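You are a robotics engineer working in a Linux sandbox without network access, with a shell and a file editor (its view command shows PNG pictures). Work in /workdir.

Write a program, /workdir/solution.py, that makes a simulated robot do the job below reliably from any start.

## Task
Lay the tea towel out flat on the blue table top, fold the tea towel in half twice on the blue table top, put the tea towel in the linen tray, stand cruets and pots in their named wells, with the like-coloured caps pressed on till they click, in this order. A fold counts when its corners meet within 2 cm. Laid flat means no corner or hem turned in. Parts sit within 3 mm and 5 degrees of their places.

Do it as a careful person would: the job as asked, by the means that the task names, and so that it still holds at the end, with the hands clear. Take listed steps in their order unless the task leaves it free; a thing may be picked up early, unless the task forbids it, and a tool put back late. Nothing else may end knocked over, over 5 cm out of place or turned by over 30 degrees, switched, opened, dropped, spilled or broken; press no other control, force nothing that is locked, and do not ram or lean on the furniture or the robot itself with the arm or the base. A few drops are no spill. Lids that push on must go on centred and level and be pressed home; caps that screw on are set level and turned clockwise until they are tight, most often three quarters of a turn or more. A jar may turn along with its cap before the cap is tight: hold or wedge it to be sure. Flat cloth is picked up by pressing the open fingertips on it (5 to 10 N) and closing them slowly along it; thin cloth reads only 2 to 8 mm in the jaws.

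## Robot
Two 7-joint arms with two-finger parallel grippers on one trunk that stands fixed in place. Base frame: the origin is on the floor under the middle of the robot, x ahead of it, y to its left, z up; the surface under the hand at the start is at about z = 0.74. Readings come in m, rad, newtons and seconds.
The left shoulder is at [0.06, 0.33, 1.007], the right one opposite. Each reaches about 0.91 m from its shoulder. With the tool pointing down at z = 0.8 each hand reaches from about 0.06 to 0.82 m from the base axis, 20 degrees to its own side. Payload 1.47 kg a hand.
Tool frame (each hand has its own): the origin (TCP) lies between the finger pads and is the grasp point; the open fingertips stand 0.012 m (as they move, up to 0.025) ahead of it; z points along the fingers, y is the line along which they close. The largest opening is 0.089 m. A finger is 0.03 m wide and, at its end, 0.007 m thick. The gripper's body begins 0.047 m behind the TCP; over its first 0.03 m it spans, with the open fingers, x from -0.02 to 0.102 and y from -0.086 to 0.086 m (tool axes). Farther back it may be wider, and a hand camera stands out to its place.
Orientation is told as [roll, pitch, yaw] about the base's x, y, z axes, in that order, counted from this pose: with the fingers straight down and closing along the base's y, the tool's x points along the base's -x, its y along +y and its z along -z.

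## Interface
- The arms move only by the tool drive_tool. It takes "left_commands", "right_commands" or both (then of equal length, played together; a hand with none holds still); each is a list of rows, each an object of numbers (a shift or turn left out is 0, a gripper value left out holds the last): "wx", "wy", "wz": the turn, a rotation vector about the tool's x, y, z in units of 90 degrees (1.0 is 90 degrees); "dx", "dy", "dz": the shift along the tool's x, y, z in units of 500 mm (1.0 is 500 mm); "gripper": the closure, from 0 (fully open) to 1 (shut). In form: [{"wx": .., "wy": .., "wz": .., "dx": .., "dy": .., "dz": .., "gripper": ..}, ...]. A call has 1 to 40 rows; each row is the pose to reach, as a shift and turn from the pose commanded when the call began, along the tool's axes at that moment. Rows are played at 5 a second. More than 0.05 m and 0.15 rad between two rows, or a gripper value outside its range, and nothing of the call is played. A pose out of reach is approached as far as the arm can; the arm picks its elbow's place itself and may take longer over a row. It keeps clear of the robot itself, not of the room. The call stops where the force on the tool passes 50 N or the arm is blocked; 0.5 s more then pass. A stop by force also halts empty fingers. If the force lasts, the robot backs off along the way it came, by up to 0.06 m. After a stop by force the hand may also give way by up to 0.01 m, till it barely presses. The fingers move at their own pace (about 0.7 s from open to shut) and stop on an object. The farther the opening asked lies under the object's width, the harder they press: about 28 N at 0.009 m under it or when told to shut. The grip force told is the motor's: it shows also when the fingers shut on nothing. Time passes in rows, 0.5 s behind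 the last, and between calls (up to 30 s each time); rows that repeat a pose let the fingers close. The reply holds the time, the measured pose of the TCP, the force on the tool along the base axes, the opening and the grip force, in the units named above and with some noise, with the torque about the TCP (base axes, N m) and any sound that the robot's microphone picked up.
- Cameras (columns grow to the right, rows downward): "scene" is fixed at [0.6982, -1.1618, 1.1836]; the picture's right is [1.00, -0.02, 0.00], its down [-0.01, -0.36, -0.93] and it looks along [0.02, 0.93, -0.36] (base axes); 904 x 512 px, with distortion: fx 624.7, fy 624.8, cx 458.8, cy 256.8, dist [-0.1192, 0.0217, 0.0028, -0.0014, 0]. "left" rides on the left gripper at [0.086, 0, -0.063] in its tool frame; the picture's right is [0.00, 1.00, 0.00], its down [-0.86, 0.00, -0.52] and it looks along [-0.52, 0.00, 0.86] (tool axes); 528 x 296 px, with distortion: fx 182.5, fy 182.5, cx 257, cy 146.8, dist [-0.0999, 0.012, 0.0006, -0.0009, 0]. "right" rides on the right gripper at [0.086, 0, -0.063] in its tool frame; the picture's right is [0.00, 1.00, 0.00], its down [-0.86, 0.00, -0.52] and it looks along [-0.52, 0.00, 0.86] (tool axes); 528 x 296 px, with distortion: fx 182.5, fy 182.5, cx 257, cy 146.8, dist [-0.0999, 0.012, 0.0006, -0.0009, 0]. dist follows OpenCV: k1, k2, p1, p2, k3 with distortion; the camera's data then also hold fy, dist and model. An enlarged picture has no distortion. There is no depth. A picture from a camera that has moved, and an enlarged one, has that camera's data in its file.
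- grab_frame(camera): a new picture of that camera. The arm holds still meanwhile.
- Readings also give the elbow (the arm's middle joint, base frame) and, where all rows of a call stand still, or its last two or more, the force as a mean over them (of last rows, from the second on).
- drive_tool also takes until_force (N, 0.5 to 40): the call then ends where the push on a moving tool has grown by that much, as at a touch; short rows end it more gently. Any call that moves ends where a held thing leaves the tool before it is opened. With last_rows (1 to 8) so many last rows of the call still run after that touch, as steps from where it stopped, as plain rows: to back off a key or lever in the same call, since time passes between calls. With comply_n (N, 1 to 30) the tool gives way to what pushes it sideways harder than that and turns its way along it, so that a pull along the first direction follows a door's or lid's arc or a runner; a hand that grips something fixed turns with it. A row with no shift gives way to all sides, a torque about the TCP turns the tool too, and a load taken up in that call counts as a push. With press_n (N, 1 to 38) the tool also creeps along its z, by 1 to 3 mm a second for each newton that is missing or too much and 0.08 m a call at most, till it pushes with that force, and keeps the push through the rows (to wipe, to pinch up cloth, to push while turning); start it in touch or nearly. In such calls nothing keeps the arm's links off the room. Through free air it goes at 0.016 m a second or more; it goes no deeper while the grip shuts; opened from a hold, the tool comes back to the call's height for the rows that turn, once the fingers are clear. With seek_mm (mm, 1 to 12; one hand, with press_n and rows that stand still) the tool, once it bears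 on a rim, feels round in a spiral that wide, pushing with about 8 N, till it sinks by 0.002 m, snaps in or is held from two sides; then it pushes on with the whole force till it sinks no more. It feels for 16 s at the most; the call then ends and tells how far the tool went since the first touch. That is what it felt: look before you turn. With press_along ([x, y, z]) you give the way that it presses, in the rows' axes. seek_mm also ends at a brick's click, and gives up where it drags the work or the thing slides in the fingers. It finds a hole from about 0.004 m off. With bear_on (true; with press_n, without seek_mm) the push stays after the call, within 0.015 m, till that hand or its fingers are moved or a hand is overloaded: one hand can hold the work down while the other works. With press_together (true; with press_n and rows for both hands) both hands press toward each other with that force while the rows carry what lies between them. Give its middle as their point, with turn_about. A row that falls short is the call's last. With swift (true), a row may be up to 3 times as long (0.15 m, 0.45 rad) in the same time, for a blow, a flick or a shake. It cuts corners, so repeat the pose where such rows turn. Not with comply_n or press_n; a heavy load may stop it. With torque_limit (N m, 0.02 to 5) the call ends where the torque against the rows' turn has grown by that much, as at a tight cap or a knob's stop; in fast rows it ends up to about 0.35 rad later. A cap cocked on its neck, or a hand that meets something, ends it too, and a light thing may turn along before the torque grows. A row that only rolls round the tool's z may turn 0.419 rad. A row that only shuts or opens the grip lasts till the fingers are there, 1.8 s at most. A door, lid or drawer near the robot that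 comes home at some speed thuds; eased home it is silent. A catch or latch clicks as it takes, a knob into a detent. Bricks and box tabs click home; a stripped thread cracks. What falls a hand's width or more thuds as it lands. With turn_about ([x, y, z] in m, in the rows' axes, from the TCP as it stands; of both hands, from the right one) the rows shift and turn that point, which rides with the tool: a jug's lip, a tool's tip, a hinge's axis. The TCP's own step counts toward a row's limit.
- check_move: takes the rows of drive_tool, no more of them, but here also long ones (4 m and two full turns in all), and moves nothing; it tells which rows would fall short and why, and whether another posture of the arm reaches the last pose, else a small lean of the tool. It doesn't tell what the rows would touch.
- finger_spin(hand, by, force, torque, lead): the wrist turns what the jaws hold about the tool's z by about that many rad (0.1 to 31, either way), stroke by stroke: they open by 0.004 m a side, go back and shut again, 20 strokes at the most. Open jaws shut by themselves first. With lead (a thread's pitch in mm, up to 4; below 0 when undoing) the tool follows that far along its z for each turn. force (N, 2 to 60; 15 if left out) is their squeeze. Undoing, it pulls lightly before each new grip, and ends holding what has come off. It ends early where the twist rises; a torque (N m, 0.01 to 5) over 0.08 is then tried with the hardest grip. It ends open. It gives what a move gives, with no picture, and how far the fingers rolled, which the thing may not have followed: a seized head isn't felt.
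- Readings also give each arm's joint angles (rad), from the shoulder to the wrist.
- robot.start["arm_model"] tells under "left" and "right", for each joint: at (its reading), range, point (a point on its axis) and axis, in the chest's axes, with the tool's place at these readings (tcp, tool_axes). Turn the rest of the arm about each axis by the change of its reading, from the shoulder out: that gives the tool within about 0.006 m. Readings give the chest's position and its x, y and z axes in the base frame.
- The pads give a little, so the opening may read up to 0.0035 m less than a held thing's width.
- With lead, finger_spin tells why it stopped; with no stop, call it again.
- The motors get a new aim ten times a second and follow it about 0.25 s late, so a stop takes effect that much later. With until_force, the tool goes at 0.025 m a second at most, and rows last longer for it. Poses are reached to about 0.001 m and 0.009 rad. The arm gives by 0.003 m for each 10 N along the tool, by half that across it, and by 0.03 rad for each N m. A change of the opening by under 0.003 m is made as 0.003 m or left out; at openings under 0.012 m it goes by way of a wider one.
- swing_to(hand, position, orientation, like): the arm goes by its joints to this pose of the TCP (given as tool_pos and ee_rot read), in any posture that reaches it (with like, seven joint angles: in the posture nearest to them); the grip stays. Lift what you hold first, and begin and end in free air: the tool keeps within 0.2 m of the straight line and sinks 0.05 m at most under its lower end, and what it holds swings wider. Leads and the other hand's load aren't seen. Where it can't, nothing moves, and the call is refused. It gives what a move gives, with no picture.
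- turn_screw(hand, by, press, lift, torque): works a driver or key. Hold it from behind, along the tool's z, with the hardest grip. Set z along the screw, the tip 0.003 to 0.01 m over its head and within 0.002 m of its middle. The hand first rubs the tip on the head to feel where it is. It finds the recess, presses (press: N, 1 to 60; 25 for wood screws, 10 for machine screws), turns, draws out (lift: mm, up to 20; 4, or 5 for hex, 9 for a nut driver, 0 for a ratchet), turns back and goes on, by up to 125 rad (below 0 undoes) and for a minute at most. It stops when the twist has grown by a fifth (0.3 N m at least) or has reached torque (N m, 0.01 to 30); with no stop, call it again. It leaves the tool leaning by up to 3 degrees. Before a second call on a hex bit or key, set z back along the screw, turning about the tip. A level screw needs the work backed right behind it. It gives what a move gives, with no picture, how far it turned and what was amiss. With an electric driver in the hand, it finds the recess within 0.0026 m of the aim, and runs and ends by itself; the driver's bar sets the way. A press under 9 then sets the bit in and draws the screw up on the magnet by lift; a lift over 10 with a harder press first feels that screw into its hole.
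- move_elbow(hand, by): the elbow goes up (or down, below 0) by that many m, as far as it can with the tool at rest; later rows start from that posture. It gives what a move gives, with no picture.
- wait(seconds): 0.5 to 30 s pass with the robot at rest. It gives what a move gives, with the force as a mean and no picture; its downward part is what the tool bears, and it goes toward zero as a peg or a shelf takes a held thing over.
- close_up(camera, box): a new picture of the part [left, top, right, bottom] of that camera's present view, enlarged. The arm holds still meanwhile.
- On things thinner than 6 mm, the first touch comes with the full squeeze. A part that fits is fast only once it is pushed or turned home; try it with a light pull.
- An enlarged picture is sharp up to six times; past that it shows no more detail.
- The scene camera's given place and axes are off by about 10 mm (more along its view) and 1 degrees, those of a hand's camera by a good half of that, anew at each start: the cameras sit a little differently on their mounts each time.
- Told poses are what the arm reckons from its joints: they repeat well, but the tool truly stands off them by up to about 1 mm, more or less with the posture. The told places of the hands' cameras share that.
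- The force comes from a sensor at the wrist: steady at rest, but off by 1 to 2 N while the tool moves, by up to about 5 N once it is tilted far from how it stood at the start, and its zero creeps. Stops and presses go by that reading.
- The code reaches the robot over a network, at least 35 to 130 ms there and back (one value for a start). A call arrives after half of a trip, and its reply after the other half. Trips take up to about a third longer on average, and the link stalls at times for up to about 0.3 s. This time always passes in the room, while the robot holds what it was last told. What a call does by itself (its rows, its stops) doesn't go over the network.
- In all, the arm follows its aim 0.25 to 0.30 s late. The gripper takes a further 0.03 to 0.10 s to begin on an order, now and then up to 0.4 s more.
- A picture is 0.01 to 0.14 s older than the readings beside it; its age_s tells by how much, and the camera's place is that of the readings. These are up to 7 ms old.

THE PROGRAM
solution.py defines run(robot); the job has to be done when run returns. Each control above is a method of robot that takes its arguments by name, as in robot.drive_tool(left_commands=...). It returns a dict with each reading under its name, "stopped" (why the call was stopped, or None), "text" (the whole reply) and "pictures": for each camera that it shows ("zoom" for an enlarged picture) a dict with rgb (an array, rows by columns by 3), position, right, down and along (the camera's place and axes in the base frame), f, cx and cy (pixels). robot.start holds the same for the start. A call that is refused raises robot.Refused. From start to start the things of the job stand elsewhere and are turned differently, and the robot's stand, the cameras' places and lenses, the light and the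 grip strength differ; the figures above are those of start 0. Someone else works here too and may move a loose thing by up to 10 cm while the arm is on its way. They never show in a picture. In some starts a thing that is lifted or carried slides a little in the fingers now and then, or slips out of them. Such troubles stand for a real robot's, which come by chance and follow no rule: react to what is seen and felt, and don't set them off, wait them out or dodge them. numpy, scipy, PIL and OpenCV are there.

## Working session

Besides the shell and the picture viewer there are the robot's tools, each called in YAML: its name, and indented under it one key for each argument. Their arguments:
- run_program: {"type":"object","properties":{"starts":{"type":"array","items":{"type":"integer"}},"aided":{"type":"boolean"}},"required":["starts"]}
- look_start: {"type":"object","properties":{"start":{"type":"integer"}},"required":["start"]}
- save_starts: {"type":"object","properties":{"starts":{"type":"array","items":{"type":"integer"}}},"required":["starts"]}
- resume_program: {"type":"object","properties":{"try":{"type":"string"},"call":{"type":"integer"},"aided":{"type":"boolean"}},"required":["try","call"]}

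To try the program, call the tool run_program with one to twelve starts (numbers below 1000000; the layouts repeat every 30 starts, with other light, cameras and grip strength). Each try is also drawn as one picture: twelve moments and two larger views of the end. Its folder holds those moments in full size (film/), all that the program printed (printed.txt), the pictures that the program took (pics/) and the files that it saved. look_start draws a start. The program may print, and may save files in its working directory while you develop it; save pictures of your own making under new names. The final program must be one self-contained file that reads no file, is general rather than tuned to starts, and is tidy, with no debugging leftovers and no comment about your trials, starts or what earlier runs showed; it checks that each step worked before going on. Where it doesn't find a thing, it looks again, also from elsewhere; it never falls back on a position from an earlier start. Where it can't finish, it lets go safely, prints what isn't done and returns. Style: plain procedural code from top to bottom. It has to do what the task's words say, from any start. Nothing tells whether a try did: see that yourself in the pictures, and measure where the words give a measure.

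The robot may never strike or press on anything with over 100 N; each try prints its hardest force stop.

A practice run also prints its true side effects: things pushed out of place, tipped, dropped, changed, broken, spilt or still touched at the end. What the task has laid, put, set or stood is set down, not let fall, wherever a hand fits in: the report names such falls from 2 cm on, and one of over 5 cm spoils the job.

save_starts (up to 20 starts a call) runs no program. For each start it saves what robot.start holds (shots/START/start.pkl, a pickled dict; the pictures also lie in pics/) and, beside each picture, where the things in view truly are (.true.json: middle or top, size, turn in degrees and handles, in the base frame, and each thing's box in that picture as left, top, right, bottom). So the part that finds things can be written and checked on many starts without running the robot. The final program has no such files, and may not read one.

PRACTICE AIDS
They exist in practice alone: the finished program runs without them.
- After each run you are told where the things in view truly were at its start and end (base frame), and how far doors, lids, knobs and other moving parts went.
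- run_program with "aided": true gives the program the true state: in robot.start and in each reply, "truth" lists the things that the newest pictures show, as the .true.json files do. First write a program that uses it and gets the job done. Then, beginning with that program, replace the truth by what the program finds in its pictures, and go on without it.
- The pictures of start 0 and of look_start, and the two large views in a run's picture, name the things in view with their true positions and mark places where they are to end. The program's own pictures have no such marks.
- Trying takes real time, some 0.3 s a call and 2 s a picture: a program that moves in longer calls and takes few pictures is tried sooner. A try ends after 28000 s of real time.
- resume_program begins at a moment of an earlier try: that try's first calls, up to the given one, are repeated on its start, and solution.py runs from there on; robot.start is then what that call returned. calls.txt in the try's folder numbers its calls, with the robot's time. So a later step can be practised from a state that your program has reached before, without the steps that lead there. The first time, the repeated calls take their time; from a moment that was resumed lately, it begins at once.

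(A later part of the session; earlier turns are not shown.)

run_program:
  starts: [60,61,62,63,64,65,66,67,68,69,78,89]
  aided: true

```text
start 60: the program ran to its end; ended at 679 s after 334 calls; force stops 0; side effects: none; picture: runs/063_start60/film.png
truly, at the start (base frame, m): tea towel middle [0.587, -0.026, 0.761], its own corners [[0.717, -0.022, 0.742], [0.633, 0.023, 0.741], [0.48, -0.128, 0.743], [0.536, -0.037, 0.765]], 20% lying open; blue table top top [0.73, -0.05, 0.74], turned 90.0 degrees; linen tray top [0.635, 0.284, 0.745], turned -169.0 degrees; wooden cruet stand middle [0.7, -0.28, 0.752], turned -64.0 degrees; oil cruet middle [0.448, -0.491, 0.791], turned -36.0 degrees; vinegar cruet middle [0.532, -0.456, 0.791], turned 26.0 degrees; salt pot middle [0.448, -0.415, 0.77], turned 53.0 degrees; pepper pot middle [0.502, -0.56, 0.77], turned 71.0 degrees; green cruet cap middle [0.485, -0.32, 0.75], turned 74.0 degrees; purple cruet cap middle [0.532, -0.201, 0.75], turned -57.0 degrees; silver trough middle [0.5, -0.753, 0.748], turned -90.0 degrees; red thumb nut middle [0.52, -0.69, 0.748], turned 90.0 degrees; silver trough middle [0.5, -0.819, 0.748], turned -90.0 degrees; linen tray middle [0.635, 0.284, 0.765], turned -169.0 degrees; silver trough middle [0.5, -0.885, 0.748], turned -90.0 degrees
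truly, at the end (base frame, m): tea towel middle [0.633, 0.293, 0.748], its own corners [[0.736, 0.382, 0.746], [0.741, 0.372, 0.751], [0.737, 0.386, 0.752], [0.739, 0.381, 0.748]], 26% lying open; blue table top top [0.73, -0.05, 0.74], turned 90.0 degrees; linen tray top [0.635, 0.284, 0.745], turned -169.0 degrees; wooden cruet stand middle [0.701, -0.28, 0.752], turned -64.0 degrees; oil cruet middle [0.722, -0.233, 0.798], turned -37.0 degrees; vinegar cruet middle [0.751, -0.292, 0.798], turned 39.0 degrees; salt pot middle [0.66, -0.262, 0.777], turned 68.0 degrees; pepper pot middle [0.688, -0.322, 0.777], turned 101.0 degrees; green cruet cap middle [0.722, -0.233, 0.847], turned 90.0 degrees; purple cruet cap middle [0.751, -0.292, 0.847], turned -75.0 degrees; linen tray middle [0.635, 0.284, 0.765], turned -169.0 degrees; red thumb nut middle [0.52, -0.69, 0.748], turned 90.0 degrees

start 61: the program ran to its end; ended at 646 s after 319 calls; force stops 0; side effects: none; picture: runs/063_start61/film.png
truly, at the start (base frame, m): tea towel middle [0.617, 0.092, 0.762], its own corners [[0.741, 0.092, 0.742], [0.657, 0.135, 0.741], [0.49, 0.009, 0.776], [0.575, 0.096, 0.78]], 18% lying open; blue table top top [0.73, 0.05, 0.74], turned 90.0 degrees; linen tray top [0.691, 0.447, 0.745], turned 178.0 degrees; wooden cruet stand middle [0.772, -0.218, 0.752], turned 111.0 degrees; oil cruet middle [0.485, -0.371, 0.791], turned -9.0 degrees; vinegar cruet middle [0.595, -0.367, 0.791], turned -153.0 degrees; salt pot middle [0.779, -0.397, 0.77], turned 6.0 degrees; pepper pot middle [0.43, -0.164, 0.77], turned 32.0 degrees; green cruet cap middle [0.505, -0.169, 0.75], turned -157.0 degrees; purple cruet cap middle [0.569, -0.433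, 0.75], turned -77.0 degrees
truly, at the end (base frame, m): tea towel middle [0.686, 0.462, 0.748], its own corners [[0.81, 0.518, 0.752], [0.807, 0.526, 0.753], [0.807, 0.513, 0.754], [0.811, 0.522, 0.746]], 26% lying open; blue table top top [0.73, 0.05, 0.74], turned 90.0 degrees; linen tray top [0.691, 0.447, 0.745], turned 178.0 degrees; wooden cruet stand middle [0.772, -0.218, 0.752], turned 110.0 degrees; oil cruet middle [0.745, -0.263, 0.798], turned -9.0 degrees; vinegar cruet middle [0.722, -0.201, 0.798], turned 176.0 degrees; salt pot middle [0.812, -0.238, 0.777], turned 6.0 degrees; pepper pot middle [0.789, -0.176, 0.777], turned 21.0 degrees; green cruet cap middle [0.745, -0.263, 0.847], turned -167.0 degrees; purple cruet cap middle [0.722, -0.201, 0.847], turned -47.0 degrees; red thumb nut middle [0.52, -0.59, 0.748], turned 90.0 degrees; silver trough middle [0.5, -0.653, 0.748], turned -90.0 degrees; silver trough middle [0.5, -0.719, 0.748], turned -90.0 degrees; red thumb nut middle [0.61, -0.59, 0.748], turned 90.0 degrees

start 62: the program ran to its end; ended at 687 s after 352 calls; force stops 0; side effects: none; picture: runs/063_start62/film.png
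truly, at the start (base frame, m): tea towel middle [0.581, -0.034, 0.762], its own corners [[0.698, -0.042, 0.741], [0.631, 0.011, 0.741], [0.455, -0.114, 0.741], [0.541, -0.016, 0.796]], 19% lying open; blue table top top [0.68, 0.0, 0.74], turned 90.0 degrees; linen tray top [0.63, 0.384, 0.745], turned 176.0 degrees; wooden cruet stand middle [0.738, -0.421, 0.752], turned 144.0 degrees; oil cruet middle [0.618, -0.153, 0.791], turned -157.0 degrees; vinegar cruet middle [0.442, -0.494, 0.791], turned 171.0 degrees; salt pot middle [0.415, -0.425, 0.77], turned 157.0 degrees; pepper pot middle [0.45, -0.314, 0.77], turned -113.0 degrees; green cruet cap middle [0.458, -0.241, 0.75], turned -139.0 degrees; purple cruet cap middle [0.523, -0.406, 0.75], turned 154.0 degrees; silver trough middle [0.45, -0.703, 0.748], turned -90.0 degrees; red thumb nut middle [0.47, -0.64, 0.748], turned 90.0 degrees; silver trough middle [0.45, -0.769, 0.748], turned -90.0 degrees; silver trough middle [0.45, -0.835, 0.748], turned -90.0 degrees; red thumb nut middle [0.56, -0.64, 0.748], turned 90.0 degrees
truly, at the end (base frame, m): tea towel middle [0.626, 0.396, 0.748], its own corners [[0.752, 0.454, 0.748], [0.749, 0.455, 0.749], [0.748, 0.449, 0.751], [0.752, 0.454, 0.746]], 26% lying open; blue table top top [0.68, 0.0, 0.74], turned 90.0 degrees; linen tray top [0.63, 0.384, 0.745], turned 176.0 degrees; wooden cruet stand middle [0.737, -0.422, 0.752], turned 144.0 degrees; oil cruet middle [0.739, -0.473, 0.798], turned 172.0 degrees; vinegar cruet middle [0.687, -0.434, 0.798], turned -175.0 degrees; salt pot middle [0.782, -0.417, 0.777], turned 129.0 degrees; pepper pot middle [0.73, -0.378, 0.777], turned -113.0 degrees; green cruet cap middle [0.739, -0.473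, 0.847], turned -173.0 degrees; purple cruet cap middle [0.687, -0.434, 0.847], turned 151.0 degrees; red thumb nut middle [0.47, -0.64, 0.748], turned 90.0 degrees; silver trough middle [0.45, -0.703, 0.748], turned -90.0 degrees; linen tray middle [0.63, 0.384, 0.765], turned 176.0 degrees; red thumb nut middle [0.56, -0.64, 0.748], turned 90.0 degrees

start 63: the program ran to its end; ended at 528 s after 269 calls; force stops 0; side effects: none; picture: runs/063_start63/film.png
truly, at the start (base frame, m): tea towel middle [0.542, 0.002, 0.76], its own corners [[0.653, 0.053, 0.742], [0.556, 0.077, 0.741], [0.479, -0.133, 0.744], [0.497, 0.016, 0.758]], 19% lying open; blue table top top [0.73, 0.0, 0.74], turned 90.0 degrees; linen tray top [0.672, 0.352, 0.745], turned -157.0 degrees; wooden cruet stand middle [0.814, -0.314, 0.752], turned -67.0 degrees; oil cruet middle [0.555, -0.322, 0.791], turned -89.0 degrees; vinegar cruet middle [0.535, -0.169, 0.791], turned -104.0 degrees; salt pot middle [0.416, -0.474, 0.77], turned 164.0 degrees; pepper pot middle [0.611, -0.409, 0.77], turned 161.0 degrees; green cruet cap middle [0.682, -0.153, 0.75], turned 85.0 degrees; purple cruet cap middle [0.518, -0.236, 0.75], turned 163.0 degrees; linen tray middle [0.672, 0.352, 0.765], turned -157.0 degrees
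truly, at the end (base frame, m): tea towel middle [0.592, -0.033, 0.758], its own corners [[0.7, 0.008, 0.741], [0.625, 0.019, 0.741], [0.485, -0.042, 0.742], [0.543, 0.018, 0.75]], 21% lying open; blue table top top [0.73, 0.0, 0.74], turned 90.0 degrees; linen tray top [0.672, 0.352, 0.745], turned -157.0 degrees; wooden cruet stand middle [0.814, -0.314, 0.752], turned -67.0 degrees; oil cruet middle [0.534, -0.34, 0.791], turned -89.0 degrees; vinegar cruet middle [0.434, -0.34, 0.791], turned -118.0 degrees; salt pot middle [0.416, -0.474, 0.77], turned 164.0 degrees; pepper pot middle [0.611, -0.409, 0.77], turned 161.0 degrees; green cruet cap middle [0.643, -0.239, 0.75], turned 86.0 degrees; purple cruet cap middle [0.518, -0.236, 0.75], turned 163.0 degrees; red thumb nut middle [0.52, -0.64, 0.748], turned 90.0 degrees; silver trough middle [0.5, -0.703, 0.748], turned -90.0 degrees; linen tray middle [0.672, 0.352, 0.765], turned -157.0 degrees

start 64: the program ran to its end; ended at 655 s after 322 calls; force stops 0; side effects: none; picture: runs/063_start64/film.png
truly, at the start (base frame, m): tea towel middle [0.581, -0.077, 0.76], its own corners [[0.7, -0.074, 0.743], [0.62, -0.029, 0.741], [0.474, -0.183, 0.749], [0.532, -0.075, 0.779]], 20% lying open; linen tray top [0.518, 0.336, 0.745], turned 176.0 degrees; wooden cruet stand middle [0.682, -0.293, 0.752], turned 78.0 degrees; oil cruet middle [0.489, -0.485, 0.791], turned 133.0 degrees; vinegar cruet middle [0.389, -0.594, 0.791], turned 31.0 degrees; salt pot middle [0.625, -0.457, 0.77], turned 13.0 degrees; pepper pot middle [0.471, -0.286, 0.77], turned -93.0 degrees; green cruet cap middle [0.414, -0.479, 0.75], turned -149.0 degrees; purple cruet cap middle [0.531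, -0.345, 0.75], turned 52.0 degrees; red thumb nut middle [0.47, -0.69, 0.748], turned 90.0 degrees; silver trough middle [0.45, -0.753, 0.748], turned -90.0 degrees; linen tray middle [0.518, 0.336, 0.765], turned 176.0 degrees; silver trough middle [0.45, -0.819, 0.748], turned -90.0 degrees; silver trough middle [0.45, -0.885, 0.748], turned -90.0 degrees; red thumb nut middle [0.56, -0.69, 0.748], turned 90.0 degrees
truly, at the end (base frame, m): tea towel middle [0.518, 0.348, 0.748], its own corners [[0.643, 0.41, 0.748], [0.641, 0.405, 0.749], [0.638, 0.399, 0.755], [0.641, 0.409, 0.746]], 26% lying open; blue table top top [0.68, -0.05, 0.74], turned 90.0 degrees; linen tray top [0.518, 0.336, 0.745], turned 176.0 degrees; wooden cruet stand middle [0.682, -0.292, 0.752], turned 77.0 degrees; oil cruet middle [0.635, -0.315, 0.798], turned 177.0 degrees; vinegar cruet middle [0.649, -0.252, 0.798], turned 91.0 degrees; salt pot middle [0.703, -0.331, 0.777], turned 58.0 degrees; pepper pot middle [0.719, -0.266, 0.777], turned -94.0 degrees; green cruet cap middle [0.635, -0.315, 0.847], turned -120.0 degrees; purple cruet cap middle [0.649, -0.252, 0.847], turned 93.0 degrees; linen tray middle [0.518, 0.336, 0.765], turned 176.0 degrees; red thumb nut middle [0.47, -0.69, 0.748], turned 90.0 degrees; silver trough middle [0.45, -0.753, 0.748], turned -90.0 degrees

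start 65: the program ran to its end; ended at 567 s after 284 calls; force stops 0; side effects: none; picture: runs/063_start65/film.png
truly, at the start (base frame, m): tea towel middle [0.383, -0.003, 0.76], its own corners [[0.509, 0.019, 0.742], [0.419, 0.047, 0.741], [0.277, -0.126, 0.745], [0.336, -0.026, 0.758]], 20% lying open; blue table top top [0.58, 0.05, 0.74], turned 90.0 degrees; linen tray top [0.564, 0.334, 0.745], turned -156.0 degrees; wooden cruet stand middle [0.679, -0.36, 0.752], turned 118.0 degrees; oil cruet middle [0.326, -0.401, 0.791], turned 71.0 degrees; vinegar cruet middle [0.297, -0.152, 0.791], turned 153.0 degrees; salt pot middle [0.468, -0.351, 0.77], turned -114.0 degrees; pepper pot middle [0.517, -0.095, 0.77], turned -41.0 degrees; green cruet cap middle [0.491, -0.227, 0.75], turned 52.0 degrees; purple cruet cap middle [0.343, -0.222, 0.75], turned 53.0 degrees; red thumb nut middle [0.46, -0.59, 0.748], turned 90.0 degrees; red thumb nut middle [0.37, -0.59, 0.748], turned 90.0 degrees; silver trough middle [0.53, -0.653, 0.748], turned -90.0 degrees; linen tray middle [0.564, 0.334, 0.765], turned -156.0 degrees
truly, at the end (base frame, m): tea towel middle [0.632, -0.103, 0.765], its own corners [[0.642, -0.146, 0.741], [0.607, -0.106, 0.741], [0.61, -0.137, 0.741], [0.64, -0.132, 0.741]], 13% lying open; blue table top top [0.58, 0.05, 0.74], turned 90.0 degrees; linen tray top [0.564, 0.334, 0.745], turned -156.0 degrees; wooden cruet stand middle [0.679, -0.36, 0.752], turned 118.0 degrees; oil cruet middle [0.326, -0.401, 0.791], turned 71.0 degrees; vinegar cruet middle [0.425, -0.439, 0.791], turned 108.0 degrees; salt pot middle [0.468, -0.351, 0.77], turned -114.0 degrees; pepper pot middle [0.384, -0.308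, 0.77], turned -70.0 degrees; green cruet cap middle [0.524, -0.268, 0.75], turned 37.0 degrees; purple cruet cap middle [0.444, -0.268, 0.75], turned 3.0 degrees; red thumb nut middle [0.37, -0.59, 0.748], turned 90.0 degrees; red thumb nut middle [0.46, -0.59, 0.748], turned 90.0 degrees; linen tray middle [0.564, 0.334, 0.765], turned -156.0 degrees; silver trough middle [0.35, -0.653, 0.748], turned -90.0 degrees; silver trough middle [0.35, -0.719, 0.748], turned -90.0 degrees; silver trough middle [0.53, -0.653, 0.748], turned -90.0 degrees

start 66: the program ran to its end; ended at 796 s after 412 calls; force stops 0; side effects: none; picture: runs/063_start66/film.png
truly, at the start (base frame, m): tea towel middle [0.475, 0.108, 0.761], its own corners [[0.591, 0.144, 0.741], [0.503, 0.161, 0.741], [0.373, -0.015, 0.747], [0.403, 0.034, 0.749]], 19% lying open; blue table top top [0.63, 0.1, 0.74], turned 90.0 degrees; linen tray top [0.504, 0.431, 0.745], turned 171.0 degrees; wooden cruet stand middle [0.742, -0.231, 0.752], turned 2.0 degrees; oil cruet middle [0.434, -0.136, 0.791], turned 47.0 degrees; vinegar cruet middle [0.588, -0.104, 0.791], turned -161.0 degrees; salt pot middle [0.386, -0.317, 0.77], turned 1.0 degrees; pepper pot middle [0.402, -0.404, 0.77], turned -29.0 degrees; green cruet cap middle [0.338, -0.265, 0.75], turned -163.0 degrees; purple cruet cap middle [0.586, -0.298, 0.75], turned 115.0 degrees; red thumb nut middle [0.51, -0.54, 0.748], turned 90.0 degrees; linen tray middle [0.504, 0.431, 0.765], turned 171.0 degrees; red thumb nut middle [0.42, -0.54, 0.748], turned 90.0 degrees; silver trough middle [0.58, -0.603, 0.748], turned -90.0 degrees; silver trough middle [0.4, -0.603, 0.748], turned -90.0 degrees; silver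 trough middle [0.58, -0.669, 0.748], turned -90.0 degrees
truly, at the end (base frame, m): tea towel middle [0.508, 0.445, 0.748], its own corners [[0.641, 0.481, 0.748], [0.638, 0.489, 0.748], [0.635, 0.48, 0.752], [0.641, 0.484, 0.746]], 26% lying open; blue table top top [0.63, 0.1, 0.74], turned 90.0 degrees; linen tray top [0.504, 0.431, 0.745], turned 171.0 degrees; wooden cruet stand middle [0.742, -0.23, 0.752], turned 2.0 degrees; oil cruet middle [0.707, -0.192, 0.798], turned 33.0 degrees; vinegar cruet middle [0.773, -0.189, 0.798], turned -178.0 degrees; salt pot middle [0.71, -0.262, 0.777], turned 54.0 degrees; pepper pot middle [0.775, -0.259, 0.777], turned -12.0 degrees; green cruet cap middle [0.707, -0.192, 0.847], turned -161.0 degrees; purple cruet cap middle [0.773, -0.189, 0.847], turned 128.0 degrees; red thumb nut middle [0.42, -0.54, 0.748], turned 90.0 degrees; silver trough middle [0.4, -0.603, 0.748], turned -90.0 degrees; red thumb nut middle [0.51, -0.54, 0.748], turned 90.0 degrees; linen tray middle [0.504, 0.431, 0.765], turned 171.0 degrees; silver trough middle [0.4, -0.669, 0.748], turned -90.0 degrees; silver trough middle [0.4, -0.735, 0.748], turned -90.0 degrees

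start 67: the program ran to its end; ended at 952 s after 471 calls; force stops 0; side effects: none; picture: runs/063_start67/film.png
truly, at the start (base frame, m): tea towel middle [0.634, 0.037, 0.758], its own corners [[0.765, 0.062, 0.741], [0.675, 0.086, 0.741], [0.514, -0.063, 0.777], [0.531, -0.071, 0.758]], 22% lying open; blue table top top [0.78, 0.05, 0.74], turned 90.0 degrees; linen tray top [0.695, 0.412, 0.745], turned -174.0 degrees; wooden cruet stand middle [0.734, -0.323, 0.752], turned -91.0 degrees; oil cruet middle [0.601, -0.362, 0.791], turned 176.0 degrees; vinegar cruet middle [0.496, -0.307, 0.791], turned 77.0 degrees; salt pot middle [0.538, -0.413, 0.77], turned -29.0 degrees; pepper pot middle [0.613, -0.167, 0.77], turned -3.0 degrees; green cruet cap middle [0.635, -0.446, 0.75], turned 177.0 degrees; purple cruet cap middle [0.73, -0.172, 0.75], turned 51.0 degrees; silver trough middle [0.55, -0.653, 0.748], turned -90.0 degrees; silver trough middle [0.55, -0.719, 0.748], turned -90.0 degrees; red thumb nut middle [0.57, -0.59, 0.748], turned 90.0 degrees; silver trough middle [0.55, -0.785, 0.748], turned -90.0 degrees
truly, at the end (base frame, m): tea towel middle [0.688, 0.426, 0.749], its own corners [[0.801, 0.503, 0.753], [0.807, 0.488, 0.752], [0.804, 0.502, 0.75], [0.803, 0.486, 0.757]], 25% lying open; blue table top top [0.78, 0.05, 0.74], turned 90.0 degrees; linen tray top [0.695, 0.412, 0.745], turned -174.0 degrees; wooden cruet stand middle [0.735, -0.323, 0.752], turned -91.0 degrees; oil cruet middle [0.776, -0.291, 0.798], turned 176.0 degrees; vinegar cruet middle [0.774, -0.357, 0.798], turned 124.0 degrees; salt pot middle [0.707, -0.29, 0.777], turned -13.0 degrees; pepper pot middle [0.705, -0.355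, 0.777], turned -18.0 degrees; green cruet cap middle [0.776, -0.291, 0.847], turned -167.0 degrees; purple cruet cap middle [0.774, -0.357, 0.847], turned 38.0 degrees; red thumb nut middle [0.57, -0.59, 0.748], turned 90.0 degrees; silver trough middle [0.55, -0.653, 0.748], turned -90.0 degrees

start 68: the program ran to its end; ended at 972 s after 504 calls; force stops 0; side effects: none; picture: runs/063_start68/film.png
truly, at the start (base frame, m): tea towel middle [0.497, 0.132, 0.762], its own corners [[0.614, 0.165, 0.743], [0.523, 0.195, 0.741], [0.409, 0.01, 0.746], [0.452, 0.121, 0.768]], 20% lying open; blue table top top [0.63, 0.1, 0.74], turned 90.0 degrees; linen tray top [0.471, 0.424, 0.745], turned -178.0 degrees; wooden cruet stand middle [0.759, -0.173, 0.752], turned 89.0 degrees; oil cruet middle [0.636, -0.116, 0.791], turned -167.0 degrees; vinegar cruet middle [0.4, -0.195, 0.791], turned 37.0 degrees; salt pot middle [0.449, -0.091, 0.77], turned 109.0 degrees; pepper pot middle [0.315, -0.258, 0.77], turned -142.0 degrees; green cruet cap middle [0.677, -0.311, 0.75], turned -151.0 degrees; purple cruet cap middle [0.369, -0.371, 0.75], turned -51.0 degrees; linen tray middle [0.471, 0.424, 0.765], turned -178.0 degrees
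truly, at the end (base frame, m): tea towel middle [0.472, 0.442, 0.749], its own corners [[0.587, 0.496, 0.771], [0.592, 0.51, 0.746], [0.593, 0.509, 0.747], [0.576, 0.5, 0.76]], 26% lying open; blue table top top [0.63, 0.1, 0.74], turned 90.0 degrees; linen tray top [0.471, 0.424, 0.745], turned -178.0 degrees; wooden cruet stand middle [0.76, -0.173, 0.752], turned 89.0 degrees; oil cruet middle [0.719, -0.206, 0.798], turned -137.0 degrees; vinegar cruet middle [0.72, -0.14, 0.798], turned 37.0 degrees; salt pot middle [0.789, -0.207, 0.777], turned 78.0 degrees; pepper pot middle [0.79, -0.141, 0.777], turned 128.0 degrees; green cruet cap middle [0.719, -0.206, 0.847], turned -136.0 degrees; purple cruet cap middle [0.72, -0.14, 0.847], turned -136.0 degrees; red thumb nut middle [0.42, -0.54, 0.748], turned 90.0 degrees; silver trough middle [0.4, -0.603, 0.748], turned -90.0 degrees; linen tray middle [0.471, 0.424, 0.765], turned -178.0 degrees; red thumb nut middle [0.51, -0.54, 0.748], turned 90.0 degrees; silver trough middle [0.4, -0.669, 0.748], turned -90.0 degrees; silver trough middle [0.4, -0.735, 0.748], turned -90.0 degrees

start 69: the program ran to its end; ended at 687 s after 363 calls; force stops 0; side effects: none; picture: runs/063_start69/film.png
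truly, at the start (base frame, m): tea towel middle [0.593, -0.04, 0.763], its own corners [[0.707, 0.006, 0.741], [0.616, 0.023, 0.741], [0.513, -0.166, 0.743], [0.54, -0.062, 0.757]], 20% lying open; blue table top top [0.73, -0.05, 0.74], turned 90.0 degrees; linen tray top [0.66, 0.257, 0.745], turned 167.0 degrees; wooden cruet stand middle [0.79, -0.399, 0.752], turned 163.0 degrees; oil cruet middle [0.474, -0.32, 0.791], turned 70.0 degrees; vinegar cruet middle [0.445, -0.527, 0.791], turned 10.0 degrees; salt pot middle [0.606, -0.497, 0.77], turned 98.0 degrees; pepper pot middle [0.567, -0.28, 0.77], turned -12.0 degrees; green cruet cap middle [0.693, -0.263, 0.75], turned -117.0 degrees; purple cruet cap middle [0.66, -0.47, 0.75], turned -3.0 degrees; linen tray middle [0.66, 0.257, 0.765], turned 167.0 degrees; red thumb nut middle [0.52, -0.69, 0.748], turned 90.0 degrees
truly, at the end (base frame, m): tea towel middle [0.663, 0.275, 0.748], its own corners [[0.797, 0.308, 0.747], [0.79, 0.303, 0.753], [0.793, 0.31, 0.751], [0.797, 0.312, 0.75]], 27% lying open; blue table top top [0.73, -0.05, 0.74], turned 90.0 degrees; linen tray top [0.66, 0.257, 0.745], turned 167.0 degrees; wooden cruet stand middle [0.789, -0.399, 0.752], turned 163.0 degrees; oil cruet middle [0.809, -0.448, 0.798], turned 57.0 degrees; vinegar cruet middle [0.745, -0.428, 0.798], turned 26.0 degrees; salt pot middle [0.83, -0.38, 0.777], turned 121.0 degrees; pepper pot middle [0.767, -0.361, 0.777], turned -11.0 degrees; green cruet cap middle [0.809, -0.448, 0.847], turned -130.0 degrees; purple cruet cap middle [0.745, -0.428, 0.847], turned -2.0 degrees; red thumb nut middle [0.52, -0.69, 0.748], turned 90.0 degrees; linen tray middle [0.66, 0.257, 0.765], turned 167.0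 degrees

start 78: the program ran to its end; ended at 866 s after 423 calls; force stops 0; side effects: tea towel is still touched; picture: runs/063_start78/film.png
truly, at the start (base frame, m): tea towel middle [0.498, -0.032, 0.761], its own corners [[0.629, 0.0, 0.741], [0.53, 0.008, 0.741], [0.385, -0.137, 0.741], [0.459, 0.01, 0.77]], 21% lying open; blue table top top [0.63, -0.05, 0.74], turned 90.0 degrees; linen tray top [0.474, 0.238, 0.745], turned -177.0 degrees; wooden cruet stand middle [0.65, -0.475, 0.752], turned 109.0 degrees; oil cruet middle [0.384, -0.455, 0.791], turned -162.0 degrees; vinegar cruet middle [0.516, -0.239, 0.791], turned 43.0 degrees; salt pot middle [0.337, -0.562, 0.77], turned 152.0 degrees; pepper pot middle [0.408, -0.354, 0.77], turned -80.0 degrees; green cruet cap middle [0.346, -0.201, 0.75], turned -87.0 degrees; purple cruet cap middle [0.432, -0.216, 0.75], turned 47.0 degrees; linen tray middle [0.474, 0.238, 0.765], turned -177.0 degrees; red thumb nut middle [0.42, -0.69, 0.748], turned 90.0 degrees; silver trough middle [0.4, -0.753, 0.748], turned -90.0 degrees; silver trough middle [0.4, -0.819, 0.748], turned -90.0 degrees; red thumb nut middle [0.51, -0.69, 0.748], turned 90.0 degrees; silver trough middle [0.4, -0.885, 0.748], turned -90.0 degrees
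truly, at the end (base frame, m): tea towel middle [0.58, -0.137, 0.752], its own corners [[0.636, -0.263, 0.785], [0.522, -0.235, 0.741], [0.527, -0.251, 0.741], [0.652, -0.268, 0.769]], 26% lying open; blue table top top [0.63, -0.05, 0.74], turned 90.0 degrees; linen tray top [0.474, 0.238, 0.745], turned -177.0 degrees; wooden cruet stand middle [0.65, -0.475, 0.752], turned 109.0 degrees; oil cruet middle [0.384, -0.455, 0.791], turned -162.0 degrees; vinegar cruet middle [0.486, -0.467, 0.791], turned 13.0 degrees; salt pot middle [0.337, -0.562, 0.77], turned 152.0 degrees; pepper pot middle [0.446, -0.387, 0.77], turned -80.0 degrees; green cruet cap middle [0.365, -0.367, 0.75], turned -146.0 degrees; purple cruet cap middle [0.535, -0.358, 0.75], turned 32.0 degrees; linen tray middle [0.474, 0.238, 0.765], turned -177.0 degrees

start 89: the program ran to its end; ended at 540 s after 299 calls; force stops 1, the hardest at 50 N; side effects: none; picture: runs/063_start89/film.png
truly, at the start (base frame, m): tea towel middle [0.499, -0.068, 0.76], its own corners [[0.609, -0.026, 0.741], [0.517, -0.001, 0.741], [0.415, -0.192, 0.765], [0.416, -0.183, 0.749]], 21% lying open; blue table top top [0.68, -0.05, 0.74], turned 90.0 degrees; linen tray top [0.559, 0.203, 0.745], turned -152.0 degrees; wooden cruet stand middle [0.765, -0.285, 0.752], turned 178.0 degrees; oil cruet middle [0.47, -0.18, 0.791], turned 179.0 degrees; vinegar cruet middle [0.453, -0.252, 0.791], turned -74.0 degrees; salt pot middle [0.437, -0.474, 0.77], turned 144.0 degrees; pepper pot middle [0.421, -0.571, 0.77], turned -100.0 degrees; green cruet cap middle [0.604, -0.396, 0.75], turned 166.0 degrees; purple cruet cap middle [0.62, -0.281, 0.75], turned 101.0 degrees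; linen tray middle [0.559, 0.203, 0.765], turned -152.0 degrees
truly, at the end (base frame, m): tea towel middle [0.598, -0.087, 0.759], its own corners [[0.539, -0.132, 0.765], [0.732, -0.051, 0.759], [0.596, -0.104, 0.746], [0.568, -0.152, 0.744]], 22% lying open; blue table top top [0.68, -0.05, 0.74], turned 90.0 degrees; linen tray top [0.569, 0.215, 0.745], turned -153.0 degrees; wooden cruet stand middle [0.765, -0.285, 0.752], turned 178.0 degrees; oil cruet middle [0.694, -0.437, 0.791], turned 149.0 degrees; vinegar cruet middle [0.535, -0.467, 0.791], turned -119.0 degrees; salt pot middle [0.437, -0.474, 0.77], turned 144.0 degrees; pepper pot middle [0.421, -0.571, 0.77], turned -100.0 degrees; green cruet cap middle [0.604, -0.396, 0.75], turned 166.0 degrees; purple cruet cap middle [0.514, -0.347, 0.75], turned 101.0 degrees; linen tray middle [0.569, 0.215, 0.765], turned -153.0 degrees; red thumb nut middle [0.47, -0.69, 0.748], turned 90.0 degrees; silver trough middle [0.45, -0.753, 0.748], turned -90.0 degrees
```

```bash
cd /workdir; for s in 60 61 62 63 64 65 66 67 68 69 78 89; do echo == $s; grep -E "^(STAGE|Beginning|FIT|MATCH|Stopped|Not done|The job|TRAY)" runs/063_start$s/log.txt | sed 's/STAGE //' | cut -c1-150 | tr '\n' '|' | sed 's/\. / /g; s/  */ /g'; echo; tail -n 30 runs/063_start$s/log.txt | grep -oE " t[0-9]+/[0-9]+" | tail -1; done
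```

```text
== 60
flatten|FIT [466 312.] [467 470 315 317.] [10 7 11 7.] [-9 1.]|MATCH [[465, -3], [465, -9]] max 563|fold1|FIT [238 315.] [242 243 316 320.] [4 0 3 1.] [-4 4.]|MATCH [[2, 0], [2, 2]] max 318|fold2|MATCH [[0, 2], [-2, 2]] max 318|FIT [164 241.] [165 165 242 249.] [1 0 0 1.] [-2 6.]|MATCH [[0, 2], [-7, 0]] max 7|tray|MATCH [[3, 0], [0, 8]] max 8|TRAY (array([0.637, 0.285]), np.float64(11.0)) (array([0.632, 0.284]), np.float64(10.333333333333334))|TRAY (array([0.638, 0.285]), np.float64(10.666666666666666)) -0.022141064039683883|FIT [162 241.] [163 166 245 247.] [1 1 0 1.] [-1 5.]|MATCH [[-3, 1], [3, -14]] max 15|items|The job is done.|MATCH [[-3, 1], [3, -14]] max 15|
 t679/2785
== 61
flatten|FIT [461 310.] [458 465 314 316.] [10 14 12 17.] [-14 2.]|MATCH [[-466, -12], [-452, -4]] max 559|fold1|FIT [236 313.] [239 238 312 316.] [5 6 4 5.] [-5 2.]|MATCH [[1, 1], [-2, 2]] max 317|fold2|MATCH [[-3, 1], [-2, -1]] max 319|FIT [160 237.] [159 164 238 245.] [4 1 3 3.] [-4 3.]|MATCH [[-3, 0], [20, 3]] max 20|tray|MATCH [[0, 3], [1, -15]] max 15|TRAY (array([0.692, 0.449]), np.float64(-3.0)) (array([0.689, 0.449]), np.float64(-2.3333333333333335))|TRAY (array([0.692, 0.449]), np.float64(-2.666666666666667)) -0.012437194786882974|FIT [160 239.] [162 164 243 245.] [4 1 2 3.] [-3 4.]|MATCH [[-1, -4], [0, 13]] max 13|items|The job is done.|MATCH [[-1, -4], [0, 13]] max 13|
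 t646/2362
== 62
flatten|FIT [468 310.] [463 477 315 319.] [ 8 9 9 12.] [-10 5.]|MATCH [[-475, -2], [-455, 3]] max 562|fold1|FIT [239 316.] [241 240 315 321.] [2 6 3 2.] [-4 4.]|MATCH [[-1, -1], [-2, -4]] max 318|fold2|MATCH [[1, -1], [3, -2]] max 319|FIT [161 239.] [159 164 240 248.] [5 2 3 1.] [-4 5.]|MATCH [[2, -1], [8, -1]] max 8|tray|MATCH [[-1, -2], [-1, -7]] max 7|TRAY (array([0.632, 0.385]), np.float64(-4.666666666666667)) (array([0.625, 0.386]), np.float64(-4.666666666666667))|TRAY (array([0.632, 0.385]), np.float64(-4.666666666666667)) -0.017300448207176217|FIT [158 240.] [163 160 244 247.] [4 1 4 2.] [-4 5.]|MATCH [[0, 0], [1, 6]] max 6|items|The job is done.|MATCH [[0, 0], [1, 6]] max 6|
 t687/2555
== 63
flatten|FIT [465 312.] [466 469 315 316.] [12 7 14 8.] [-11 0.]|MATCH [[466, -1], [464, -7]] max 565|fold1|FIT [239 324.] [239 252 319 340.] [ 6 15 2 0.] [-12 13.]|MATCH [[-30, 26], [6, 26]] max 343|Beginning the towel again: the corners of the first fold do not meet.|flatten|Beginning the towel again: the right hand has lost the towel.|Stopped: late.|Not done: tea towel, oil cruet, vinegar cruet, salt pot, pepper pot, green cap, purple cap.|MATCH [[157, -10], [140, 61]] max 221|
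 t528/2562
== 64
flatten|FIT [467 313.] [466 470 316 316.] [ 8 10 9 10.] [-8 1.]|MATCH [[-468, 1], [-463, 10]] max 562|fold1|FIT [238 316.] [241 240 318 320.] [1 7 1 1.] [-5 2.]|MATCH [[-3, -3], [-3, -1]] max 318|fold2|MATCH [[2, -3], [2, -3]] max 319|FIT [159 238.] [159 161 239 245.] [5 1 2 1.] [-5 4.]|MATCH [[2, -3], [10, -2]] max 10|tray|MATCH [[-3, -2], [-2, -8]] max 9|TRAY (array([0.521, 0.338]), np.float64(-4.0)) (array([0.517, 0.338]), np.float64(-4.0))|TRAY (array([0.522, 0.337]), np.float64(-4.0)) -0.014575300535822192|FIT [160 241.] [164 160 242 248.] [1 1 4 1.] [-5 5.]|MATCH [[2, 1], [3, 6]] max 12|items|The job is done.|MATCH [[2, 1], [3, 6]] max 12|
 t655/2745
== 65
flatten|FIT [466 313.] [467 470 317 317.] [11 8 13 6.] [-10 2.]|MATCH [[468, 1], [463, -2]] max 564|fold1|FIT [236 315.] [241 240 315 318.] [5 6 5 1.] [-5 3.]|MATCH [[1, -3], [2, 1]] max 319|fold2|MATCH [[3, 1], [-2, 2]] max 319|FIT [160 242.] [159 166 244 248.] [3 1 3 1.] [-3 5.]|MATCH [[3, 1], [-23, -2]] max 23|tray|MATCH [[1, -3], [-2, 17]] max 17|Beginning the towel again: swing_to was refused (it found no way there; nothing moved).|flatten|Beginning the towel again: the towel does not hang free.|Stopped: late.|Not done: tea towel, oil cruet, vinegar cruet, salt pot, pepper pot, green cap, purple cap.|MATCH [[2, -14], [-3, 31]] max 53|
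 t567/2659
== 66
flatten|FIT [465 311.] [465 470 315 317.] [10 11 7 11.] [-10 1.]|MATCH [[-470, -2], [-461, 6]] max 563|fold1|FIT [236 312.] [240 237 311 317.] [5 7 6 7.] [-7 2.]|MATCH [[0, 1], [0, 1]] max 318|fold2|MATCH [[-1, 0], [0, 0]] max 318|FIT [161 239.] [158 165 239 248.] [5 1 6 2.] [-4 5.]|MATCH [[-2, 0], [28, 4]] max 28|tray|MATCH [[-1, 2], [2, -14]] max 14|TRAY (array([0.506, 0.431]), np.float64(-9.0)) (array([0.501, 0.436]), np.float64(-9.333333333333334))|TRAY (array([0.504, 0.431]), np.float64(-9.333333333333334)) -0.013001618735214396|FIT [158 238.] [160 163 243 244.] [4 1 3 4.] [-4 3.]|MATCH [[0, -3], [3, 9]] max 9|items|The job is done.|MATCH [[0, -3], [3, 9]] max 9|
 t796/2909
== 67
flatten|FIT [462 307.] [462 470 311 283.] [49 15 11 8.] [-37 4.]|MATCH [[-469, -2], [-406, -71]] max 556|Beginning the towel again: the towel does not lie flat.|flatten|FIT [465 311.] [467 467 313 317.] [ 9 13 6 13.] [-13 2.]|MATCH [[-463, 21], [-464, 15]] max 564|fold1|FIT [236 318.] [237 239 314 324.] [6 6 2 4.] [-7 4.]|MATCH [[0, 8], [-3, 9]] max 322|fold2|MATCH [[-7, -1], [-8, -1]] max 320|FIT [162 240.] [162 165 243 249.] [2 3 4 2.] [-4 6.]|MATCH [[14, 0], [-7, -2]] max 16|tray|MATCH [[0, -15], [-2, 8]] max 16|TRAY (array([0.695, 0.415]), np.float64(5.666666666666666)) (array([0.69 , 0.416]), np.float64(5.0))|TRAY (array([0.695, 0.414]), np.float64(6.0)) -0.008528538681718281|FIT [159 239.] [161 162 245 245.] [1 1 5 3.] [-4 4.]|MATCH [[-2, 17], [3, -14]] max 17|items|The job is done.|MATCH [[-2, 17], [3, -14]] max 17|
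 t952/3703
== 68
flatten|Beginning the towel again: no corner of the towel lies free.|flatten|FIT [465 309.] [459 474 319 319.] [21 10 12 16.] [-17 8.]|MATCH [[437, 6], [469, -5]] max 557|fold1|FIT [236 315.] [239 240 314 319.] [9 5 3 4.] [-7 2.]|MATCH [[-16, 17], [1, 1]] max 316|fold2|MATCH [[-16, -15], [0, 1]] max 314|FIT [158 239.] [159 160 239 248.] [3 0 4 1.] [-3 5.]|MATCH [[3, -16], [0, 1]] max 22|tray|MATCH [[-15, 0], [1, 0]] max 22|TRAY (array([0.472, 0.426]), np.float64(2.6666666666666665)) (array([0.466, 0.43 ]), np.float64(2.6666666666666665))|TRAY (array([0.473, 0.425]), np.float64(3.0)) -0.007679655536942442|FIT [160 242.] [163 161 246 248.] [1 1 2 3.] [-5 6.]|MATCH [[11, -4], [-1, 1]] max 19|items|The job is done.|MATCH [[11, -4], [-1, 1]] max 19|
 t972/3787
== 69
flatten|FIT [466 312.] [462 471 314 315.] [11 5 13 8.] [-12 1.]|MATCH [[469, 3], [462, 1]] max 566|fold1|FIT [234 315.] [239 236 313 320.] [5 5 6 1.] [-5 2.]|MATCH [[-1, 4], [4, 7]] max 321|fold2|MATCH [[-4, -1], [-7, 3]] max 321|FIT [158 240.] [158 161 242 245.] [4 0 2 4.] [-3 4.]|MATCH [[-5, -1], [-1, 4]] max 8|tray|MATCH [[0, 4], [3, 2]] max 8|TRAY (array([0.662, 0.258]), np.float64(-13.333333333333334)) (array([0.658, 0.26 ]), np.float64(-13.0))|TRAY (array([0.662, 0.259]), np.float64(-13.666666666666668)) -0.010955239061600938|FIT [161 242.] [164 162 247 247.] [2 1 1 5.] [-4 6.]|MATCH [[0, -4], [-3, -7]] max 11|items|The job is done.|MATCH [[0, -4], [-3, -7]] max 11|
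 t687/2519
== 78
flatten|FIT [465 313.] [467 473 313 315.] [11 6 9 8.] [-10 2.]|MATCH [[469, 5], [464, -2]] max 562|fold1|FIT [238 315.] [242 240 316 318.] [4 3 1 2.] [-3 3.]|MATCH [[0, -2], [3, 0]] max 318|fold2|MATCH [[2, 0], [1, 3]] max 318|Beginning the towel again: the left hand did not get where it was sent.|Beginning the towel again: the left hand did not get where it was sent.|flatten|FIT [470 311.] [474 474 311 315.] [ 6 7 4 12.] [-11 1.]|MATCH [[473, -9], [468, 3]] max 563|fold1|FIT [238 321.] [240 241 317 328.] [5 4 1 8.] [-6 6.]|MATCH [[16, 13], [0, 11]] max 327|fold2|MATCH [[-14, 15], [-11, 1]] max 327|Beginning the towel again: the left hand did not get where it was sent.|Stopped: late.|Stopped: the left hand did not get where it was sent.|Not done: tea towel, oil cruet, vinegar cruet, salt pot, pepper pot, green cap, purple cap.|MATCH [[-17, 5], [-5, 16]] max 135|
 t866/3849
== 89
flatten|Beginning the towel again: the left hand did not get where it was sent.|Beginning the towel again: stopped in row 3 (right hand): the force on the tool passed its limit at 50 N (the readings are from after the stop) (hand |Beginning the towel again: swing_to was refused (it found no way there; nothing moved).|flatten|Beginning the towel again: the right hand has lost the towel.|Stopped: late.|Not done: tea towel, oil cruet, vinegar cruet, salt pot, pepper pot, green cap, purple cap.|MATCH [[-22, 27], [145, 13]] max 209|
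 t540/2806
```

```bash
cd /workdir && for s in 78 89 65; do echo == $s; grep -n -B7 -A2 -E "^Beginning|^Stopped" runs/063_start$s/log.txt | sed 's/ C\[\[.*//' | cut -c1-260; done; grep STATE runs/063_start{78,89,65}/log.txt | sed 's/.*bay/bay/' | cut -c1-330
```

```text
== 78
216-225 swing<scoop t422/1709 L[317,52,916] F[0,-1,0] g0.0/23
217-226 swing<scoop t426/1717 R[317,-102,915] F[0,0,0] g88.8/0
218-227 scoop<fold_by_hem t429/1724 L[294,53,745] F[0,0,0] g87.4/0 R[295,-101,745] F[0,0,0] g88.8/0
219-228 scoop<fold_by_hem t436/1793 L[283,53,782] F[0,0,-1] g2.6/28 R[285,-101,782] F[0,0,0] g2.3/27
220-229 set_gap<scoop t437/1800 L[283,53,782] F[1,0,0] g2.6/28 R[285,-101,782] F[0,0,0] g2.3/28
221-GRIP [0.0026, 0.0023]
222-231 lead<fold_by_hem t438/1817 L[309,54,807] F[0,0,-1] g2.6/28 R[293,-101,791] F[0,0,0] g2.3/27 !!right hand out of reach,approached as far as the arm can: row 2 (row 2: the arm would meet the robot's body; short by 0.024 m and 0.087 rad)
223:Beginning the towel again: the left hand did not get where it was sent.
224-233 put_down<regain_towel t445/1906 L[636,-50,810] F[0,-23,-1] g2.3/28 R[638,-230,806] F[0,22,1] g2.3/28
225:Beginning the towel again: the left hand did not get where it was sent.
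226-235 put_down<regain_towel t452/1985 L[636,-44,808] F[2,-38,0] g2.3/28 R[639,-235,807] F[0,38,1] g2.3/28
227-236 set_gap<let_go t453/1999 L[646,-9,802] F[0,0,0] g50.2/0 R[643,-271,804] F[0,0,0] g49.5/0
--
416-415 swing<scoop t843/3748 L[317,50,916] F[0,1,0] g0.0/21
417-416 swing<scoop t847/3754 R[317,-105,915] F[0,0,0] g88.8/0
418-417 scoop<fold_by_hem t850/3759 L[295,50,744] F[0,1,0] g87.4/0 R[295,-104,744] F[0,0,0] g88.8/0
419-418 scoop<fold_by_hem t857/3794 L[283,51,782] F[0,0,0] g2.6/28 R[287,-104,784] F[0,0,0] g2.3/28 !!right hand out of reach,approached as far as the arm can: row 25 (row 25: the arm would meet the robot's body; short by 0.005 m and 0.0 rad)
420-419 set_gap<scoop t858/3797 L[283,51,782] F[0,0,0] g2.6/27 R[287,-104,784] F[0,0,0] g2.3/28
421-GRIP [0.0026, 0.0023]
422-421 lead<fold_by_hem t858/3804 L[291,50,791] F[0,1,0] g2.6/28 R[294,-104,790] F[0,0,0] g2.3/28 !!right hand out of reach,approached as far as the arm can: row 1 (row 1: the arm would meet the robot's body; short by 0.003 m and 0.017 rad)
423:Beginning the towel again: the left hand did not get where it was sent.
424:Stopped: late.
425-423 put_down t866/3849 L[635,-46,809] F[0,-23,-1] g2.6/28 R[638,-227,805] F[0,23,1] g2.3/28
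426:Stopped: the left hand did not get where it was sent.
427-Not done: tea towel, oil cruet, vinegar cruet, salt pot, pepper pot, green cap, purple cap.
428-TRUTH end woo[650,-475,752]/0 oil[384,-455,791]/0 vin[486,-467,791]/0 sal[337,-562,770]/0 pep[446,-387,770]/0 gre[365,-367,750]/0 pur[535,-358,750]/0
== 89
123-155 trail<take_free_corners t254/967 L[698,91,806] F[1,0,0] g1.6/28 R[776,-198,805] F[0,0,0] g2.7/6
124-156 set_gap<let_go t256/971 L[698,90,805] F[0,0,0] g50.0/0 R[776,-198,804] F[0,0,0] g49.7/0
125-157 rise<let_go t258/975 L[696,91,965] F[0,0,0] g50.0/0 R[774,-199,965] F[0,0,0] g49.7/0
126-158 fly<see_towel t261/978 R[484,-109,1032] F[0,0,0] g49.7/0
127-CORNER [ 0.475 -0.037] -173 94 4.3 1.8 0.96
128-CORNER [ 0.641 -0.233] -117 65 24.9 19.8 5.53
129-160 fly<pinch t266/985 L[514,-21,903] F[3,1,0] g40.0/0 !!left hand out of reach,approached as far as the arm can: row 18 (row 18: the arm would meet the other arm; short by 0.016 m and 0.105 rad)
130:Beginning the towel again: the left hand did not get where it was sent.
131-162 set_gap<put_down t267/988 L[514,-21,903] F[4,0,0] g88.8/0
132-163 rise<swing t268/990 L[513,-21,917] F[1,0,0] g88.8/0 STOP stopped in row 3 (right hand): the force on the tool passed its limit at 50 N (the reading
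133:Beginning the towel again: stopped in row 3 (right hand): the force on the tool passed its limit at 50 N (the readings are from after the stop) (hand on the other arm); the commanded pose is now the measured one.
134-165 set_gap<put_down t269/992 L[513,-20,917] F[0,0,0] g88.8/0
135-166 rise<swing t270/994 L[515,-15,954] F[5,4,-18] g86.4/0
136:Beginning the towel again: swing_to was refused (it found no way there; nothing moved).
137-168 set_gap<put_down t271/1000 L[514,-15,955] F[5,3,-18] g86.1/0
138-169 rise<swing t272/1002 L[515,-13,962] F[6,4,-22] g85.6/0
--
249-285 fly<pinch t504/2688 R[562,39,815] F[0,0,2] g40.0/0
250-286 pinch<pinch_corners t506/2693 R[564,41,773] F[0,-2,9] g42.4/1
251-287 pinch<pinch_corners t515/2718 R[563,39,766] F[0,0,4] g1.6/0
252-TORQUE [([0.11, 0.0, 0.02], array([ 0.1, -0.4, -1.6]))]
253-288 squeeze<pinch t521/2733 R[562,39,767] F[0,0,1] g1.9/0
254-289 set_gap<pinch t522/2735 R[562,39,767] F[0,0,1] g1.9/0
255-290 trail<lay_out t526/2752 L[466,-15,1282] F[0,1,0] g2.4/27 R[524,-226,1284] F[0,0,0] g0.0/23
256:Beginning the towel again: the right hand has lost the towel.
257:Stopped: late.
258-292 set_gap<put_down t527/2758 R[523,-226,1284] F[0,0,0] g88.8/0
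259-293 swing<rest t529/2765 R[369,-520,1120] F[0,0,0] g88.8/0
== 65
245-240 swing<rest t485/2007 R[370,-521,1121] F[-1,0,0] g88.8/0
246-241 swing<scoop t487/2011 L[268,-19,915] F[0,0,0] g0.0/20
247-242 scoop<put_in_tray t490/2018 L[248,-20,745] F[0,0,0] g88.1/0
248-243 scoop<put_in_tray t495/2087 L[234,-19,782] F[0,0,0] g4.3/28
249-244 set_gap<scoop t496/2097 L[234,-19,782] F[0,0,0] g4.3/28
250-GRIP [0.0043]
251-246 put_in_tray<put_towel_away t499/2145 L[342,-23,1055] F[0,0,0] g4.3/28 E[171,368,1281] J[-44,25,109,107,-23,82,-20]
252:Beginning the towel again: swing_to was refused (it found no way there; nothing moved).
253-248 set_gap<put_down t500/2160 R[370,-520,1120] F[-1,0,0] g88.8/0
254-249 put_down<regain_towel t505/2232 L[640,-50,806] F[0,0,0] g4.3/28
--
273-264 take_lowest_corner<take_opposite_corners t539/2470 L[500,101,1528] F[0,0,0] g8.4/28 R[450,-280,1175] F[0,0,0] g88.8/0
274-265 look<find_lowest_corner t541/2496 R[641,-52,1180] F[-1,-1,-1] g88.8/0
275-267 look<find_lowest_corner t544/2510 R[457,-82,1181] F[-1,-1,0] g88.8/0
276-269 find_lowest_corner<take_lowest_corner t546/2534 L[515,93,1264] F[0,0,-1] g7.9/27
277-270 look<find_lowest_corner t548/2545 R[448,-80,1076] F[-1,-1,0] g88.8/0
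278-272 look<find_lowest_corner t549/2555 R[548,-89,1077] F[-1,-1,-1] g88.8/0
279-274 look<find_lowest_corner t551/2568 R[645,-50,1077] F[-1,-1,-1] g88.8/0
280:Beginning the towel again: the towel does not hang free.
281:Stopped: late.
282-277 set_gap<put_down t552/2578 R[645,-51,1077] F[-1,-1,-1] g88.8/0
283-278 swing<rest t556/2603 R[371,-520,1120] F[-1,0,0] g88.8/0
bay': (array([ 0.311, -0.14 ]), 0), 'table': (array([ 0.286, -0.598]), array([0.976, 0.492])), 'tray': (array([0.475, 0.238]), np.float64(4.333333333333333)), 'stand': (array([ 0.655, -0.468]), np.float64(20.0)), 'blue': {'left': array([-0.117,  0.08 ,  4.38 ], dtype=float32), 'right': array([-0.117,  0.071,  4.635], dtype=float
bay': (array([ 0.403, -0.15 ]), 16), 'table': (array([ 0.334, -0.598]), array([1.024, 0.492])), 'tray': (array([0.56 , 0.203]), np.float64(27.333333333333332)), 'stand': (array([ 0.763, -0.284]), np.float64(-2.3333333333333335)), 'blue': {'left': array([-0.139,  0.239,  4.902], dtype=float32), 'right': array([-0.143,  0.125,  4.
bay': (array([ 0.31, -0.05]), 0), 'table': (array([ 0.235, -0.499]), array([0.925, 0.591])), 'tray': (array([0.566, 0.336]), np.float64(23.666666666666668)), 'stand': (array([ 0.682, -0.358]), np.float64(-61.666666666666664)), 'blue': {'left': array([-0.244,  0.21 ,  4.675], dtype=float32), 'right': array([-0.161,  0.165,  4.7  
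```

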